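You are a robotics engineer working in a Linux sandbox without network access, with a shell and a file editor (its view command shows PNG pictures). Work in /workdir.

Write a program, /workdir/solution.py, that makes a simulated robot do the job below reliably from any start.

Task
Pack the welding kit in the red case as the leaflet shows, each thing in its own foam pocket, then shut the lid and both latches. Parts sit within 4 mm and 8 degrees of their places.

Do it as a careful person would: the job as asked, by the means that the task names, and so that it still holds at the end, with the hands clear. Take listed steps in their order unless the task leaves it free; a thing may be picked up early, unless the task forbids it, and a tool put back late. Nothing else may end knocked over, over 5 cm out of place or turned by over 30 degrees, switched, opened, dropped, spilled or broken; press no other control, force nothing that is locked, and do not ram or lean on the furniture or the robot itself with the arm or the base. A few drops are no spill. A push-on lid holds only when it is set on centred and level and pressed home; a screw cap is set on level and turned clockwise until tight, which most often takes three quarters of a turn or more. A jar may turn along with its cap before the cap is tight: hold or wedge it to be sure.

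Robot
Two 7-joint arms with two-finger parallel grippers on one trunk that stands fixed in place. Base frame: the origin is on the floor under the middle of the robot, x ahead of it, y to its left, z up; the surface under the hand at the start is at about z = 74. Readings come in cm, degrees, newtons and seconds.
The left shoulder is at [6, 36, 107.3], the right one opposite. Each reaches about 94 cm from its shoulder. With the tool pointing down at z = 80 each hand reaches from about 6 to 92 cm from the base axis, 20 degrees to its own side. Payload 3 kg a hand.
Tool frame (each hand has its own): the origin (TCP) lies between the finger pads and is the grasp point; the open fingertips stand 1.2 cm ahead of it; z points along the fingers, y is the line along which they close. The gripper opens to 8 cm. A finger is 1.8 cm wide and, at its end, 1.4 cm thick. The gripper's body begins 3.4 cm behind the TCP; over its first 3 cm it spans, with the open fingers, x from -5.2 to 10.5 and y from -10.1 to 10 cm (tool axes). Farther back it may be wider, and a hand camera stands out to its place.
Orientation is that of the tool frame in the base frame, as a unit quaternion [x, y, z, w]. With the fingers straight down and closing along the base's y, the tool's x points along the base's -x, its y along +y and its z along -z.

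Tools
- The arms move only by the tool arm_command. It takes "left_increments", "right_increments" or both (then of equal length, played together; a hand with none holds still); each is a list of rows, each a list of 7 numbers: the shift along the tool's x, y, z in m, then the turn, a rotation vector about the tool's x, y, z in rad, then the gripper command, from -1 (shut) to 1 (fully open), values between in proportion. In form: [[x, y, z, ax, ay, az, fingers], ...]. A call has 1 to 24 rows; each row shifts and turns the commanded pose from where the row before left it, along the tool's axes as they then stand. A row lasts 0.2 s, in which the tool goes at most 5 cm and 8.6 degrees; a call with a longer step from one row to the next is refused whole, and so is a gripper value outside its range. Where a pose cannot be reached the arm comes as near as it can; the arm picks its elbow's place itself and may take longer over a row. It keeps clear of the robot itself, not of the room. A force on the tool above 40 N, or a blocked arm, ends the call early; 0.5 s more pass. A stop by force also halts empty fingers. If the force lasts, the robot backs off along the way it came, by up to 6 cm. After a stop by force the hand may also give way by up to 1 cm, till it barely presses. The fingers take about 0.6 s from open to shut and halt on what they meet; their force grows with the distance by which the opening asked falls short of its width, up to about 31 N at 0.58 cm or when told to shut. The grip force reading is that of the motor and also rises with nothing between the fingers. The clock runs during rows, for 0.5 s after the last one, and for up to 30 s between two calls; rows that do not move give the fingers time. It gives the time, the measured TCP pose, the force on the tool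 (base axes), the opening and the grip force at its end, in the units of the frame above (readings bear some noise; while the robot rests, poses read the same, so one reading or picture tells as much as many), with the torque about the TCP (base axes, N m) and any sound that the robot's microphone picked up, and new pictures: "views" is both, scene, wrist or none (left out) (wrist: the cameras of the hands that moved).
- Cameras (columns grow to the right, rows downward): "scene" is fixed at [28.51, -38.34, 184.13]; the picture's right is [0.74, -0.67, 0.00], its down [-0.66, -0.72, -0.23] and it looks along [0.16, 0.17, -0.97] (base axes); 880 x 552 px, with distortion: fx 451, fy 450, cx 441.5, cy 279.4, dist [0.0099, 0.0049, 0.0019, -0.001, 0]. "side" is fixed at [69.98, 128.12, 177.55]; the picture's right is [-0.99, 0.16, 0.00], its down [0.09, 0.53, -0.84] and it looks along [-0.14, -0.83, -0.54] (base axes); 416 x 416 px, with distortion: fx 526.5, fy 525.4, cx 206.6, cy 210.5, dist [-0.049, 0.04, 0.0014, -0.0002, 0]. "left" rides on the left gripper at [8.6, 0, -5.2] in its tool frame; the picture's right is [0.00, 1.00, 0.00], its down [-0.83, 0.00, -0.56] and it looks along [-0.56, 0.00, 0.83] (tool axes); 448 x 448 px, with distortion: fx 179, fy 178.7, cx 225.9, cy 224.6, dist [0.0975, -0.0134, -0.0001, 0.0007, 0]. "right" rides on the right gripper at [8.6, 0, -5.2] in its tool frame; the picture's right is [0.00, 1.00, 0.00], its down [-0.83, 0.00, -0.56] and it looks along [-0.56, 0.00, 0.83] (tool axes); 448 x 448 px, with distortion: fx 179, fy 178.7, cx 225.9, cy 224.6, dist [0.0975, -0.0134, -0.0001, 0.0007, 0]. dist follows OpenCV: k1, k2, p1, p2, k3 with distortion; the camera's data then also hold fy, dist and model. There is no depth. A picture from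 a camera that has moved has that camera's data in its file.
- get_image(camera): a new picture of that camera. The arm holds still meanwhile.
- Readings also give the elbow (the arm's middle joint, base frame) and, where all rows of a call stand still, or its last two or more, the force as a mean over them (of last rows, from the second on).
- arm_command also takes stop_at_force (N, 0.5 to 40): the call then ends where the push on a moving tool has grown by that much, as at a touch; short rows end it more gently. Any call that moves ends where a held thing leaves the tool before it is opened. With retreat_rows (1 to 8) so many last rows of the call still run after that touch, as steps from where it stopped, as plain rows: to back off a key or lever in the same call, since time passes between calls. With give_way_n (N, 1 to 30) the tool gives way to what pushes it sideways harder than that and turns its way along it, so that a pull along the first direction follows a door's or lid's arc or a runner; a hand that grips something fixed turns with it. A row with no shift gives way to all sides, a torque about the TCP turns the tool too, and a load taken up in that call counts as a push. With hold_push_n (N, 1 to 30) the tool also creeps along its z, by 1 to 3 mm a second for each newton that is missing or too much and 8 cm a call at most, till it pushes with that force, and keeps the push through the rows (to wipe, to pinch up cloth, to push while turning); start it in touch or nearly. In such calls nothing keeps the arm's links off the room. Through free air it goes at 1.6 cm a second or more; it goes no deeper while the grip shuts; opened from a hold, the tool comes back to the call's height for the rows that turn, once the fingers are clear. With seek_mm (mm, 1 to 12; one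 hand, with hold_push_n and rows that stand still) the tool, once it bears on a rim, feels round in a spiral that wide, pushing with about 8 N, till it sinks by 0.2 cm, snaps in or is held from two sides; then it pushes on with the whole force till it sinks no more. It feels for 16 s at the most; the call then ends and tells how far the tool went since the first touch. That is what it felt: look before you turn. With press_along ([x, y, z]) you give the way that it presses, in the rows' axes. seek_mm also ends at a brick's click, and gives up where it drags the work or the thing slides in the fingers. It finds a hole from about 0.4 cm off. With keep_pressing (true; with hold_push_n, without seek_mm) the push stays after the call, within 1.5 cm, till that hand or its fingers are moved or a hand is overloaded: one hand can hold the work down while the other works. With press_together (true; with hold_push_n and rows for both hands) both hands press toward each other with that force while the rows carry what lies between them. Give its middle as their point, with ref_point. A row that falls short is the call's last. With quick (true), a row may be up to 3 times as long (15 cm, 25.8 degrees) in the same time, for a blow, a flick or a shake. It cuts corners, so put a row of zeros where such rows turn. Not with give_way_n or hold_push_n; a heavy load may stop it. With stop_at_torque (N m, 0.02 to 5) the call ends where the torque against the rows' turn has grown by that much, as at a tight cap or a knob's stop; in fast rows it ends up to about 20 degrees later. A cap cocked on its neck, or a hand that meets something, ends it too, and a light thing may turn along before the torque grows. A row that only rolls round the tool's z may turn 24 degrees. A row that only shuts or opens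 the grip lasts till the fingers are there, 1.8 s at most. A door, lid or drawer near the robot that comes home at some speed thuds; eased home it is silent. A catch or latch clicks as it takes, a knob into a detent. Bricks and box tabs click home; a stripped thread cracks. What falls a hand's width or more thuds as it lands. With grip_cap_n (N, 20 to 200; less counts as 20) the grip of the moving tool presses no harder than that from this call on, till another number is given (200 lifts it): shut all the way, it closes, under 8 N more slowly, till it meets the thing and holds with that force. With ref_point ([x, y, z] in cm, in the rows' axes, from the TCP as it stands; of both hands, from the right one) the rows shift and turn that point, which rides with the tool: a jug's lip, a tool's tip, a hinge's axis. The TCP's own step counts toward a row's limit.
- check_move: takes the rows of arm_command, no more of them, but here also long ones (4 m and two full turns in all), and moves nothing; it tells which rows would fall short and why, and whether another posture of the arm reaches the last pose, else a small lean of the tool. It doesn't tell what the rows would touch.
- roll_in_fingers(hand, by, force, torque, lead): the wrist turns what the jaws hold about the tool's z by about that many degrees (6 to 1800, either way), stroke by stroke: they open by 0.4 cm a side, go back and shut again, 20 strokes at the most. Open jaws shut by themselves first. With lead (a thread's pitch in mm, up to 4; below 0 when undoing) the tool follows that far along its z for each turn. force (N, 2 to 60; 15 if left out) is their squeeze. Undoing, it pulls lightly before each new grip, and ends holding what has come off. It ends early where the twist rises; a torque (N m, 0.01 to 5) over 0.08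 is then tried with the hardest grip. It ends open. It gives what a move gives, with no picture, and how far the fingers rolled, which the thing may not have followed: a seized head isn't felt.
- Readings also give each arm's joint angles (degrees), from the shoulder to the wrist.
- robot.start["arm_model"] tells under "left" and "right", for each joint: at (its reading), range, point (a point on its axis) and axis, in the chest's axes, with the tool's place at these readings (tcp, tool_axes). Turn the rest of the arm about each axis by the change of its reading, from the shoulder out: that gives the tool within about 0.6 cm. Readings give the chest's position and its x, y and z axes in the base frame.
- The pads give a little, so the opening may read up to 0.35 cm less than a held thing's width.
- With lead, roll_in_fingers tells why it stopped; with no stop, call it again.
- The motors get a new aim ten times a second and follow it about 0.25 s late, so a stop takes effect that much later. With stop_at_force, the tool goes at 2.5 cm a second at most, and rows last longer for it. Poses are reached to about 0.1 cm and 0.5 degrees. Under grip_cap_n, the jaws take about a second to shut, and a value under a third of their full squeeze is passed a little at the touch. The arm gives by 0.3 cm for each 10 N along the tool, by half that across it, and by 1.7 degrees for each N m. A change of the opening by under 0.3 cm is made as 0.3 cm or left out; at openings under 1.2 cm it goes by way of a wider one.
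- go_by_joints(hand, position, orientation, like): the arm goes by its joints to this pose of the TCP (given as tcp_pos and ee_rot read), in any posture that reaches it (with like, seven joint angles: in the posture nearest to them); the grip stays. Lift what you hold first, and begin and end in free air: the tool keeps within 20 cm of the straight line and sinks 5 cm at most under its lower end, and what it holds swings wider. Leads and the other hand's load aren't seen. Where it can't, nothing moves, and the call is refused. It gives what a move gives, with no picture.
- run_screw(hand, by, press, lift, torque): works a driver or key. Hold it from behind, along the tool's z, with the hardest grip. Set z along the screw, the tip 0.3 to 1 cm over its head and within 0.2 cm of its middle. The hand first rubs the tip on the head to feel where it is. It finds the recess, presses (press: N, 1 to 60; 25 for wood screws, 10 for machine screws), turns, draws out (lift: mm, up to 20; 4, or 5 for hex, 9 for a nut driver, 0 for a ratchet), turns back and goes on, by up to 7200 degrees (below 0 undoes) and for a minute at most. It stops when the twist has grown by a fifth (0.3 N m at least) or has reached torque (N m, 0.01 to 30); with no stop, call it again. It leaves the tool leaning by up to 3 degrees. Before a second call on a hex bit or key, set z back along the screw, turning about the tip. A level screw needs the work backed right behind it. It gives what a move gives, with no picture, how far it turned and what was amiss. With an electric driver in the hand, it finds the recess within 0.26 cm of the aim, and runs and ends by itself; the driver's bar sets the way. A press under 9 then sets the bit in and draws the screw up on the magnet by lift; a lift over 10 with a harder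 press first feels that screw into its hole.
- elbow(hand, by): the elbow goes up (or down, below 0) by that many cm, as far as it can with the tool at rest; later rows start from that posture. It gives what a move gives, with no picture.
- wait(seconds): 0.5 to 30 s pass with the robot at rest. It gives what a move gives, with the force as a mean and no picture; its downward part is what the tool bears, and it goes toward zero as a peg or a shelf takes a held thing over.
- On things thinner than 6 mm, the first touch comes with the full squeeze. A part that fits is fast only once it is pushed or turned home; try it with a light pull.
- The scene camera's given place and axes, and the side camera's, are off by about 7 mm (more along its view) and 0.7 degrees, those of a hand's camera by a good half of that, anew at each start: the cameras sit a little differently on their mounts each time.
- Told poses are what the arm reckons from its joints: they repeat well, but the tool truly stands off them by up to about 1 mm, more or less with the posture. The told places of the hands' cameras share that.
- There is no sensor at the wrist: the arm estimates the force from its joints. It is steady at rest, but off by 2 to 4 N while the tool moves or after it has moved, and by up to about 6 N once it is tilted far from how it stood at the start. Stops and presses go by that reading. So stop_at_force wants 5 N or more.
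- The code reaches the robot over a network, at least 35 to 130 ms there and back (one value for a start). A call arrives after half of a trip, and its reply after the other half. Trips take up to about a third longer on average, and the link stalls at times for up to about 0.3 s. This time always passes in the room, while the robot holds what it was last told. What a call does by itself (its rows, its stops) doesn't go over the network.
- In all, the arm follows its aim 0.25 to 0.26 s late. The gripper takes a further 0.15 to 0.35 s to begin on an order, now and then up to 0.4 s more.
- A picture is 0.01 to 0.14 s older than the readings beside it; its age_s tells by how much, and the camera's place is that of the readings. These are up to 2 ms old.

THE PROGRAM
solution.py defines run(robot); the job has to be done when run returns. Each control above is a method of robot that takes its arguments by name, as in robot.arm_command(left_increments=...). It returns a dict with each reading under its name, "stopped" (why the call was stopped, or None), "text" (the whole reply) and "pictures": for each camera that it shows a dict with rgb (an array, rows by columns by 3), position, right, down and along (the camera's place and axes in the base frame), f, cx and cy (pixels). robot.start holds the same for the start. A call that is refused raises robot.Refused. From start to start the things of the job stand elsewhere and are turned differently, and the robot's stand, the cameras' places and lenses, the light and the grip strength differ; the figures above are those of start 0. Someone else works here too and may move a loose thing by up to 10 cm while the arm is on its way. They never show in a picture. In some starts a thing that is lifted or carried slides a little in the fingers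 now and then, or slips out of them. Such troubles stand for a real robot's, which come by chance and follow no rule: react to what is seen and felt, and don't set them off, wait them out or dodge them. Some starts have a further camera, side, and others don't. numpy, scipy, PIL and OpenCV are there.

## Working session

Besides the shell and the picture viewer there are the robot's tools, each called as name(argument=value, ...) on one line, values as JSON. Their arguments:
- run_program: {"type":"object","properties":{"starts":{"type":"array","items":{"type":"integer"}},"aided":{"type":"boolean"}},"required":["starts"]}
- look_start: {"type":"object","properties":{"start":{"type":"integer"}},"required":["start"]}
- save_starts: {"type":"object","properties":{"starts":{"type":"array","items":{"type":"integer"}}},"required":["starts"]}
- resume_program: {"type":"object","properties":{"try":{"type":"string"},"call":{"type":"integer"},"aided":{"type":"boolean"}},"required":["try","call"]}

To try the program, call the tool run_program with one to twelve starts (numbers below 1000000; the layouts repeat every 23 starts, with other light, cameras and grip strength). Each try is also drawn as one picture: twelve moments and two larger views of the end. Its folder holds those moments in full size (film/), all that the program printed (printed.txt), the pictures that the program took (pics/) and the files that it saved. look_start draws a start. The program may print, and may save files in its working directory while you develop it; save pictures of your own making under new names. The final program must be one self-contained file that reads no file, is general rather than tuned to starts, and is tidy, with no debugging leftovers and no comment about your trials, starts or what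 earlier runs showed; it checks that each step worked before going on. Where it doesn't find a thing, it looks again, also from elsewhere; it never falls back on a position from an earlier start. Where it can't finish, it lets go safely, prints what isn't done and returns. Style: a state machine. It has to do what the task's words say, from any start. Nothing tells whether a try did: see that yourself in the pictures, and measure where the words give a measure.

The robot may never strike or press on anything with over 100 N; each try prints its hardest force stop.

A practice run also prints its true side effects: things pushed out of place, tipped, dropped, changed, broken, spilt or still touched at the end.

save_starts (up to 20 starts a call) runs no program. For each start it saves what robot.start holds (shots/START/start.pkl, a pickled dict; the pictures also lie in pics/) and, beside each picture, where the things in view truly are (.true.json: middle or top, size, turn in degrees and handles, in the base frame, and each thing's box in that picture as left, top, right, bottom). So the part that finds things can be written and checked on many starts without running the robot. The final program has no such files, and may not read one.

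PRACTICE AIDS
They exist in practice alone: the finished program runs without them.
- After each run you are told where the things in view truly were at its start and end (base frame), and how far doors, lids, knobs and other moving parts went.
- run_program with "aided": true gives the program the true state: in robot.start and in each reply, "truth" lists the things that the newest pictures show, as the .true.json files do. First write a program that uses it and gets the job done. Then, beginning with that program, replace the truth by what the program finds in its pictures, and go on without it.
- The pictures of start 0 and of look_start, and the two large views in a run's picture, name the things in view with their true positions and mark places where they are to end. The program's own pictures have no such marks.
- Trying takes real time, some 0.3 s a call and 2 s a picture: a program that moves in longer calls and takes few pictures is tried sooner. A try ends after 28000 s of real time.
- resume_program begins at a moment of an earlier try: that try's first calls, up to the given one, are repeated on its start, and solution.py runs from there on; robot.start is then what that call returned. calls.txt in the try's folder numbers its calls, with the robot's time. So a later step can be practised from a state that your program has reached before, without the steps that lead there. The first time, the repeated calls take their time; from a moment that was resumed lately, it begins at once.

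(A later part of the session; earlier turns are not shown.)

```bash
cd /workdir && ls && wc -l src/*.py dev/debug.py solution.py
```

```text
build.sh
debug.txt
dev
pics
runs
shots
solution.py
src
start0
tmp
   242 src/a_geometry.py
   238 src/b_models.py
   246 src/c_vision.py
   212 src/d_arm.py
   139 src/e_scene.py
   490 src/f_plan.py
   511 src/g_job.py
    61 dev/debug.py
  2139 solution.py
  4278 total
```

```bash
cd /workdir && cat src/g_job.py
```

```text
# ---------------------------------------------------------------------------- the job

class State(Enum):
    FIND_CASE = auto()
    CALIBRATE = auto()
    SURVEY = auto()
    CHOOSE = auto()
    SEARCH = auto()
    INSPECT = auto()
    PULL = auto()
    PICK = auto()
    SET_DOWN = auto()
    INSERT = auto()
    CHECK = auto()
    PRESS = auto()
    REVIEW = auto()
    SHUT = auto()
    LATCH = auto()
    RECOVER = auto()
    FINISH = auto()


class Job:
    """The state machine. Each state is the method of its name, which gives the next state."""

    BENCH_POINTS = [(-17, -34), (-2, -33), (14, -33), (29, -35), (-18, -14), (-18, 6),
                    (-17, 27), (-16, 45), (-1, 46), (0, 28), (14, 28), (16, 43), (31, 37)]
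    POINTS_BEHIND_LID = [(24, -16), (24, 0), (24, 16)]
    PECKS = [(0, 0, 0), *0.1 * circle(6), *0.2 * circle(8)]
    PATIENCE = {State.CHOOSE: 40, State.SEARCH: 8, State.RECOVER: 10, State.PRESS: 6, State.SHUT: 4, State.LATCH: 7}

    def __init__(self, robot):
        self.robot = robot
        self.arms = [Arm(robot, "right"), Arm(robot, "left")]
        self.scene = self.planner = None
        self.hold = self.plan = None
        self.doubtful = None
        self.lost_at = None
        self.unlatched = list(LATCHES)
        self.resume = State.FIND_CASE
        self.visits = Counter()
        self.most_packed = 0

    def run(self):
        state = State.FIND_CASE
        while state is not State.FINISH and self.visits[state] < self.PATIENCE.get(state, 30):
            note(self, state)
            self.visits[state] += 1
            try:
                state = getattr(self, state.name.lower())()
            except (Setback, self.robot.Refused) as setback:
                print(f"{state.name}: {setback}")
                state = State.RECOVER
        self.finish()

    @property
    def pocket(self):
        return self.scene.empty_pockets()[0]

    # Moves and looks that several states share

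    def go(self, arm, goal):
        """Takes an arm to a pose by a clear way. The other one is parked unless it holds the lid."""
        other = self.planner.other(arm)
        if not (self.hold and self.hold.arm is other):
            self.park(other)
        for pose, angles in self.planner.route(arm, goal):
            arm.swing(pose, angles)

    def park(self, arm):
        if apart(arm.aim, arm.parking)[0] > 1:
            for pose, angles in self.planner.route(arm, arm.parking):
                arm.swing(pose, angles)

    def free_arms(self):
        return [arm for arm in self.arms if not arm.load and not (self.hold and self.hold.arm is arm)]

    def look_at(self, arms, target, far, **wishes):
        arm, pose = self.planner.viewpoint(arms, target, far, self.hold, **wishes)
        self.go(arm, pose)
        if arm.opening < FULL_OPENING:
            arm.grip(FULL_OPENING)
        return arm.look()

    def scan(self, points, far=21, **wishes):
        """Looks at as many of these points of the bench as can be seen, for the things that are missing."""
        views = []
        for point in points:
            try:
                views.append(self.look_at(self.free_arms(), carry(self.scene.bench, (*point, -FOAM_HEIGHT)),
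                                          far, **wishes))
            except NoWay as reason:
                note(self, "no look", point, reason)
        self.scene.detect(views)

    def scan_behind_lid(self, kinds, far=20, oblique=15):
        for hold in self.planner.holds(self.hold)[1:]:
            if any(self.scene.missing(kind) for kind in kinds):
                self.set_lid(hold)
                self.scan(self.POINTS_BEHIND_LID, far, oblique=oblique)

    def update_case(self, view, solids=()):
        for reaches in ((3, 2, 1.5, 1.5), (9, 6, 4, 3, 2, 1.5)):
            found = self.scene.fit_case([view], reaches, solids=solids)
            note(self, "case", found, self.scene.case)
            if found.agreement > 0.6 and found.count > 20:
                self.scene.case = found.pose
                return
        raise Setback("the foam does not show where it was")

    def take_lid(self, hold):
        """Pinches a latch of the lid by its edges."""
        arm, scene = hold.arm, self.scene
        if scene.lid == LID_OPEN:
            self.update_case(self.look_at([arm], carry(scene.case, (-3, hold.latch / 2, 0)), 18))
        else:
            self.park(arm)
        pinch = hold.pose(scene.case, scene.lid, scene.folds[hold.latch])
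        arm.grip(5.5)
        self.go(arm, pinch @ shift(z=-4))
        arm.move(pinch, stop_at_force=10)
        arm.grip(0, 20)
        self.hold = hold
        self.swing_lid(scene.lid)

    def swing_lid(self, angle):
        hold, scene = self.hold, self.scene
        stages = hold.swing(scene.lid, angle, scene.folds[hold.latch])
        poses = [hold.pose(scene.case, *stage) for stage in stages]
        hold.arm.travel(*poses, step=1.5)
        scene.lid, scene.folds[hold.latch] = stages[nearest(poses, hold.arm.pose)]
        hold.arm.check_arrival()
        if not hold.firm:
            raise Setback("the latch is not between the fingers")

    def leave_lid(self):
        arm, self.hold = self.hold.arm, None
        arm.grip(5.5)
        arm.move(arm.aim @ shift(z=-5))

    def set_lid(self, hold):
        """Has the lid held low in the given way, or stand open."""
        if not self.hold and self.scene.lid < LID_OPEN:
            self.take_lid(self.planner.shutting_hold())
        if self.hold and self.hold != hold:
            self.park(self.planner.other(self.hold.arm))
            self.swing_lid(LID_OPEN - 1)
            self.scene.lid = LID_OPEN
            self.leave_lid()
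        if hold and not self.hold:
            self.take_lid(hold)
            self.swing_lid(hold.low)

    def lose(self, part, views):
        """Forgets a part that is not where it was thought to be, and looks for it in the views."""
        self.scene.forget(part)
        self.lost_at = part.pose[:3, 3]
        self.scene.detect(views)
        return State.CHOOSE

    def approach(self):
        """Brings the fingers over the chosen part and fits it once more. Tells whether it is still there."""
        arm, part = self.plan.arm, self.plan.part
        arm.grip(self.plan.opening)
        self.go(arm, self.plan.grasp.way(part.pose)[2])
        views = [view for view in part.views if view.arm is arm] + [arm.look()]
        found = self.scene.fit_part(views, part, (4, 2.5, 1.5, 1.5))
        note(self, "hover", found, part.pose, part.kind)
        if not part.kind.repeat:
            found.pose[:3, :3] = part.pose[:3, :3]
        part.views = ()
        last = self.scene.fit_part(views[-1:], Part(part.kind, found.pose), (1.5,), part)
        note(self, "last", last, found.pose, part.kind)
        if last.count > 15 and last.agreement < 0.35 or apart(found.pose, part.pose)[0] > 0.6:
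            return False
        part.pose = found.pose
        return True

    def fit_load(self, arm, view, doubt, reaches=(5, 3, 2, 1.5)):
        """Fits the frame of the load in the tool's. The doubt's axes are level, with y across the fingers."""
        axes = spin(z=heading(arm.pose @ spin(z=90)) - 90)
        found = fit([view], arm.load.kind.edges, arm.pose @ arm.load.pose, doubt, reaches, axes=axes)
        note(self, "load", found, arm.pose @ arm.load.pose, arm.load.kind, axes)
        return replace(found, pose=inverse(arm.pose) @ found.pose)

    def follow_slide(self, arm, view):
        """Notices whether the load has slid in the fingers."""
        load = arm.load
        now = self.fit_load(arm, view, (0.01,) * 6, (1.5,))
        if now.agreement < load.agreement - 0.15:
            slid = self.fit_load(arm, view, (0.1, 0.02, 0.4, 0.2, 6, 1), (16, 10, 6, 3, 2, 1.5))
            if slid.agreement > now.agreement + 0.15:
                load.pose, load.agreement = slid.pose, slid.agreement

    def sits_well(self, pocket, views):
        """Whether the views show a packed part down in its pocket."""
        seat = self.scene.case @ self.scene.packed[pocket]
        found = self.scene.fit_packed(views, pocket)
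        note(self, "check", found, seat, pocket.kind)
        return found.agreement > 0.55 and found.pose[2, 3] - seat[2, 3] < 0.25 and slant(found.pose) < 4

    # The states

    def find_case(self):
        for arm in self.arms:
            arm.move(shift(z=max(0.0, 122 - arm.aim[2, 3])) @ arm.aim, arm.parking, step=4)
        arm = self.arms[0]
        for at in ((40, -18, 120), (48, -28, 122), (36, -5, 118)):
            arm.move(tool(at) @ spin(y=10), step=4)
            view = arm.look()
            scene = Scene(spot_case(view))
            found = scene.fit_case([view], (5, 4, 3, 2, 1.5))
            note(self, "spot", found, scene.case)
            if found.agreement > 0.6:
                self.scene = Scene(level(found.pose, FOAM_TOP))
                self.planner = Planner(self.scene, self.arms)
                return State.CALIBRATE
        raise Setback("the case is not in sight")

    def calibrate(self):
        """Learns from the foam's pockets how each hand's camera sits on its mount."""
        self.resume = State.CALIBRATE
        for arm, y in zip(self.arms, (-4, 3)):
            views = []
            for far, yaw, oblique in ((30, 0, 10), (21, 80, 10), (16, 0, 34), (15, 0, 0), (20, -80, 10), (15, -80, 34)):
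                views.append(self.look_at([arm], carry(self.scene.case, (-3, y, 0)), far,
                                          facing=tool((0, 0, 0), yaw), oblique=oblique))
                found = self.scene.fit_case(views, (8, 6, 4, 3, 2, 1.5), arm)
                self.scene.case = found.pose
            note(self, "calibrate", found, self.scene.case)
            if found.agreement < 0.7:
                raise Setback(f"the {arm.side} camera's pictures do not agree")
        self.scene.bench = level(self.scene.case, FOAM_TOP)
        return State.SURVEY

    def survey(self):
        self.resume = State.SURVEY
        self.set_lid(None)
        self.scan(self.BENCH_POINTS)
        self.resume = State.CHOOSE
        self.scan_behind_lid(KIT)
        return State.CHOOSE

    def choose(self):
        """Plans how to get a part for the leaflet's next pocket, if need be by first moving a neighbour away."""
        scene, planner = self.scene, self.planner
        if not scene.empty_pockets():
            return State.REVIEW
        kind = self.pocket.kind
        parts = sorted((part for part in scene.loose if part.kind is kind), key=lambda part: (
            not part.views, not part.staged, scene.behind_lid(part) != bool(self.hold)))
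        plans = itertools.chain((planner.pick(part, self.pocket, self.hold) for part in parts),
                                (planner.clear_up(part, self.hold) for part in parts if not scene.missing(kind)))
        self.plan = next(filter(None, plans), None)
        if self.plan:
            self.set_lid(self.plan.hold)
            if not self.plan.part.views:
                return State.INSPECT
            return State.PICK if self.plan.pull is None else State.PULL
        if scene.missing(kind):
            return State.SEARCH
        for part in parts:
            scene.forget(part)
        raise Setback(f"the {kind.name} cannot be reached")

    def search(self):
        """Looks for the next part: round where it went missing, behind the lid and all over the bench."""
        scene, kind, turn = self.scene, self.pocket.kind, self.visits[State.SEARCH]
        lost_at, self.lost_at = self.lost_at, None
        if lost_at is not None:
            middle = carry(inverse(scene.bench), lost_at)[:2]
            self.scan([middle], 22)
            if scene.missing(kind):
                self.scan(middle + 8 * circle(4)[:, :2], 17)
            return State.CHOOSE
        if turn % 3 == 0:
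            scene.mistakes.clear()
        if self.hold:
            self.scan_behind_lid([kind], 16, 10 * (turn % 4))
        if scene.missing(kind):
            self.set_lid(None)
            self.scan(self.BENCH_POINTS + self.planner.chance.uniform(-4, 4, 2), 18, oblique=10 * (turn % 3))
            self.scan_behind_lid([kind], 16, 10 * (turn % 4))
        return State.CHOOSE

    def inspect(self):
        """Looks at the chosen part from near by, to see that it is there and is what it seemed."""
        arm, part, views = self.plan.arm, self.plan.part, []
        for oblique in (0, 30):
            views.append(self.look_at([arm], carry(part.pose, (*part.kind.grips[0].at[:2], part.kind.height / 2)),
                                      10 + 0.8 * part.kind.radius, facing=part.pose @ self.plan.grasp.before,
                                      oblique=oblique))
            kind, found = self.scene.identify(views[-1], part)
            note(self, "inspect", found, part.pose, kind)
            if found.agreement > 0.45:
                break
        else:
            return self.lose(part, views)
        same = kind is part.kind and apart(found.pose, part.pose)[0] < 0.3
        self.scene.confirm(part, kind, found.pose, views[-1:])
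        return State.PICK if same and self.plan.direct else State.CHOOSE

    def pull(self):
        """Draws a part out of a tight place by pressing on it."""
        arm, part = self.plan.arm, self.plan.part
        if not self.approach():
            return State.INSPECT
        at, lifted, hover = self.plan.grasp.way(part.pose)
        arm.move(hover, lifted, step=0.5, stop_at_force=8)
        arm.move(at, step=0.1)
        arm.travel(shift(*self.plan.pull) @ at, step=0.3, stop_at_force=15)
        part.pose = shift(*(arm.pose - at)[:2, 3]) @ part.pose
        arm.move(*self.plan.grasp.way(part.pose)[1:], step=0.5)
        return State.CHOOSE

    def pick(self):
        arm, part, grasp = self.plan.arm, self.plan.part, self.plan.grasp
        if not self.approach():
            return State.INSPECT
        at, lifted, hover = grasp.way(part.pose)
        arm.move(hover, lifted, at, step=0.5, stop_at_force=8)
        in_tool = inverse(arm.pose) @ at @ inverse(grasp.after)
        arm.grip(0)
        if not grasp.width - 0.45 < arm.width < grasp.span + 0.25:
            closed = arm.width
            arm.grip(self.plan.opening)
            arm.move(lifted, hover, step=1)
            raise Setback(f"the fingers closed to {closed} cm on the {part.kind.name}")
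        self.scene.loose.remove(part)
        arm.load = Load(part.kind, shift(y=-(in_tool @ grasp.after)[1, 3]) @ in_tool, arm.width)
        turn = 0.1 if not part.kind.repeat else 2 if grasp.plain else 8
        found = self.fit_load(arm, arm.look(), (0.02 if grasp.plain else 0.3, 0.1, 0.05, 0.3, 0.1, turn))
        arm.load.pose, arm.load.agreement = found.pose, found.agreement
        arm.move(lifted, hover, step=1)
        return State.INSERT if self.plan.direct else State.SET_DOWN

    def set_down(self):
        """Puts the part on a free spot of the bench, from which it can be packed."""
        arm = self.plan.arm
        load = arm.load
        spot = self.planner.resting_place(arm, load, arm.pose, self.hold)
        if spot is None and self.hold:
            self.set_lid(None)
            spot = self.planner.resting_place(arm, load, arm.pose)
        if spot is None:
            raise Setback(f"there is no place to set the {load.kind.name} down")
        self.go(arm, held(load).way(spot)[2])
        self.follow_slide(arm, arm.look())
        at, lifted, hover = held(load).way(spot)
        arm.move(hover, lifted, step=0.5, stop_at_force=8)
        arm.travel(shift(z=-0.1) @ at, step=0.05, stop_at_force=5)
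        note(self, "set", arm, at)
        self.scene.loose.append(Part(load.kind, spot, staged=True))
        arm.release(0.8)
        arm.move(lifted, hover, step=1)
        return State.CHOOSE

    def insert(self):
        """Lowers the part into its pocket. If it meets the foam, it looks again and then feels round."""
        arm, scene, pocket = self.plan.arm, self.scene, self.pocket
        load, depth = arm.load, pocket.kind.depth
        cost, seat = self.planner.insertions(arm, [held(load)], pocket, 0)[0]
        if np.isinf(cost):
            return State.SET_DOWN
        low, high = seat[2, 3], depth + Planner.PLACE_HOVER

        def over(height, aside=(0, 0, 0)):
            return shift(*aside[:2], height - low) @ scene.case @ pocket.pose @ seat @ inverse(load.pose)

        self.set_lid(None)
        self.go(arm, over(high))
        for pecks in (self.PECKS[:1], self.PECKS):
            view = arm.look()
            self.follow_slide(arm, view)
            self.update_case(view, moved(arm.pose @ load.pose, load.kind.solids))
            arm.move(over(high), over(depth + 0.4), step=1, stop_at_force=10)
            for aside in pecks:
                arm.move(over(depth + 0.25, aside), step=0.3)
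                stopped = arm.travel(over(low or -0.2, aside), step=0.08, stop_at_force=6)
                note(self, "down", arm, over(0), stopped, low)
                if arm.pose[2, 3] - over(0)[2, 3] < max(low + 0.12, depth - 0.5):
                    arm.release(Planner.RELEASE)
                    scene.packed[pocket] = pocket.pose @ spin(z=heading(seat))
                    self.doubtful = pocket
                    arm.move(shift(z=high - low) @ arm.aim, step=1)
                    return State.CHECK
                arm.move(over(depth + 0.25, aside), step=0.3)
            arm.move(over(high), step=1)
        print(f"INSERT: the {pocket.kind.name} does not go in")
        return State.SET_DOWN

    def check(self):
        pocket, arm = self.doubtful, self.plan.arm
        if not (self.sits_well(pocket, [arm.look()]) or self.sits_well(pocket, [self.look_at(
                [arm], carry(self.scene.case @ pocket.pose, (0, 0, 2)), 11 + 0.8 * pocket.kind.radius, oblique=20)])):
            return State.PRESS
        return self.accept()

    def accept(self):
        self.doubtful = None
        if len(self.scene.packed) > self.most_packed:
            self.most_packed = len(self.scene.packed)
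            self.visits.clear()
            self.planner.whim = 0.0
        return State.CHOOSE

    def press(self):
        """Presses a doubtful part down and feels how high it stands. If that is wrong, it is to be packed anew."""
        scene, pocket = self.scene, self.doubtful
        if pocket.kind is WELDER:
            return self.accept()
        arm, on_top, opening = self.planner.touch(pocket)
        arm.grip(opening)
        self.go(arm, shift(z=4) @ on_top)
        arm.travel(shift(z=2) @ on_top, step=0.5, stop_at_force=6)
        arm.travel(shift(z=-0.3) @ on_top, step=0.08, stop_at_force=8)
        proud = arm.pose[2, 3] - on_top[2, 3]
        note(self, "proud", proud)
        arm.move(shift(z=4) @ on_top, step=1)
        if abs(proud) < 0.22:
            return self.accept()
        seat, self.doubtful = scene.case @ scene.packed.pop(pocket), None
        if proud > 0:
            scene.loose.append(Part(pocket.kind, shift(z=max(proud, pocket.kind.depth / 2)) @ seat))
        return State.CHOOSE

    def review(self):
        """Makes sure that everything is still in its pocket."""
        self.set_lid(None)
        views = [self.look_at(self.arms, carry(self.scene.case, (-1, y, 0)), 19, oblique=10) for y in (11, 0, -11)]
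        self.update_case(views[1])
        for pocket in POCKETS:
            if not self.sits_well(pocket, views) and pocket not in self.visits:
                self.visits[pocket] += 1
                self.doubtful = pocket
                return State.PRESS
        return State.SHUT

    def shut(self):
        hold, scene = self.planner.shutting_hold(), self.scene
        self.take_lid(hold)
        self.swing_lid(6)
        hold.arm.travel(hold.pose(scene.case, 1.5), step=0.15, stop_at_force=8)
        gap = hold.arm.pose[2, 3] - hold.pose(scene.case, 2)[2, 3]
        note(self, "gap", gap)
        if gap > 0.6:
            raise Setback("the lid does not go all the way down")
        scene.lid = 0
        self.resume = State.LATCH
        self.leave_lid()
        return State.LATCH

    def latch(self):
        """Folds a latch down with the shut fingertips until it clicks."""
        self.unlatched.reverse()
        arm, arc = self.planner.latch_push(self.unlatched[-1])
        arm.grip(0)
        self.go(arm, arc[0])
        arm.sounds = ""
        if not arm.travel(*arc, step=0.4, stop_at_force=20):
            further = 0.2 if "click" in arm.sounds else 0.5 + 0.15 * self.visits[State.LATCH]
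            arm.travel(shift(*self.scene.case[:3, 0] * further) @ arc[-1], step=0.1, stop_at_force=10)
        clicked = "click" in arm.sounds
        arm.move(*arc[nearest(arc, arm.aim)::-1], step=1)
        if clicked:
            self.unlatched.pop()
        return State.LATCH if self.unlatched else State.FINISH

    def recover(self):
        """Takes stock of what the hands hold, backs them off, and looks again at the case and its lid."""
        if not self.planner:
            return self.resume
        scene = self.scene
        self.planner.whim += 1.0
        if self.hold and not self.hold.firm:
            self.leave_lid()
        elif self.hold:
            self.park(self.planner.other(self.hold.arm))
            self.swing_lid(self.hold.low or 20)
        for arm in self.arms:
            if arm.load and not arm.holds_load:
                self.lost_at, arm.load = arm.pose[:3, 3], None
            if not (self.hold and self.hold.arm is arm):
                arm.travel(self.planner.retreat(arm), step=0.5, stop_at_force=10)
        if not self.hold and self.resume is State.CHOOSE:
            view = self.look_at(self.free_arms(), carry(scene.case, (-2, 0, 0)), 28, oblique=15)
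            scene.lid = 0 if scene.shows_lid_shut(view) else LID_OPEN
            if scene.lid:
                self.update_case(view)
        if any(arm.load for arm in self.arms):
            return State.SET_DOWN
        return State.PRESS if self.doubtful else self.resume

    def finish(self):
        """Lets go of whatever is held, takes the hands away and says what is not done."""
        steps = [self.set_down] if any(arm.load for arm in self.arms) else []
        steps += [lambda: self.set_lid(None)] if self.hold else []
        for step in steps + [lambda arm=arm: self.park(arm) for arm in self.arms if self.planner]:
            try:
                step()
            except (Setback, self.robot.Refused) as setback:
                print(f"FINISH: {setback}")
        undone = [f"pack the {pocket.kind.name}" for pocket in (self.scene.empty_pockets() if self.scene else POCKETS)]
        undone += ["shut the lid"] * (self.resume is not State.LATCH) + ["close a latch"] * len(self.unlatched)
        print("Not done: " + ", ".join(undone) if undone else "The kit is packed, the lid shut and both latches closed.")


def run(robot):
    Job(robot).run()
```

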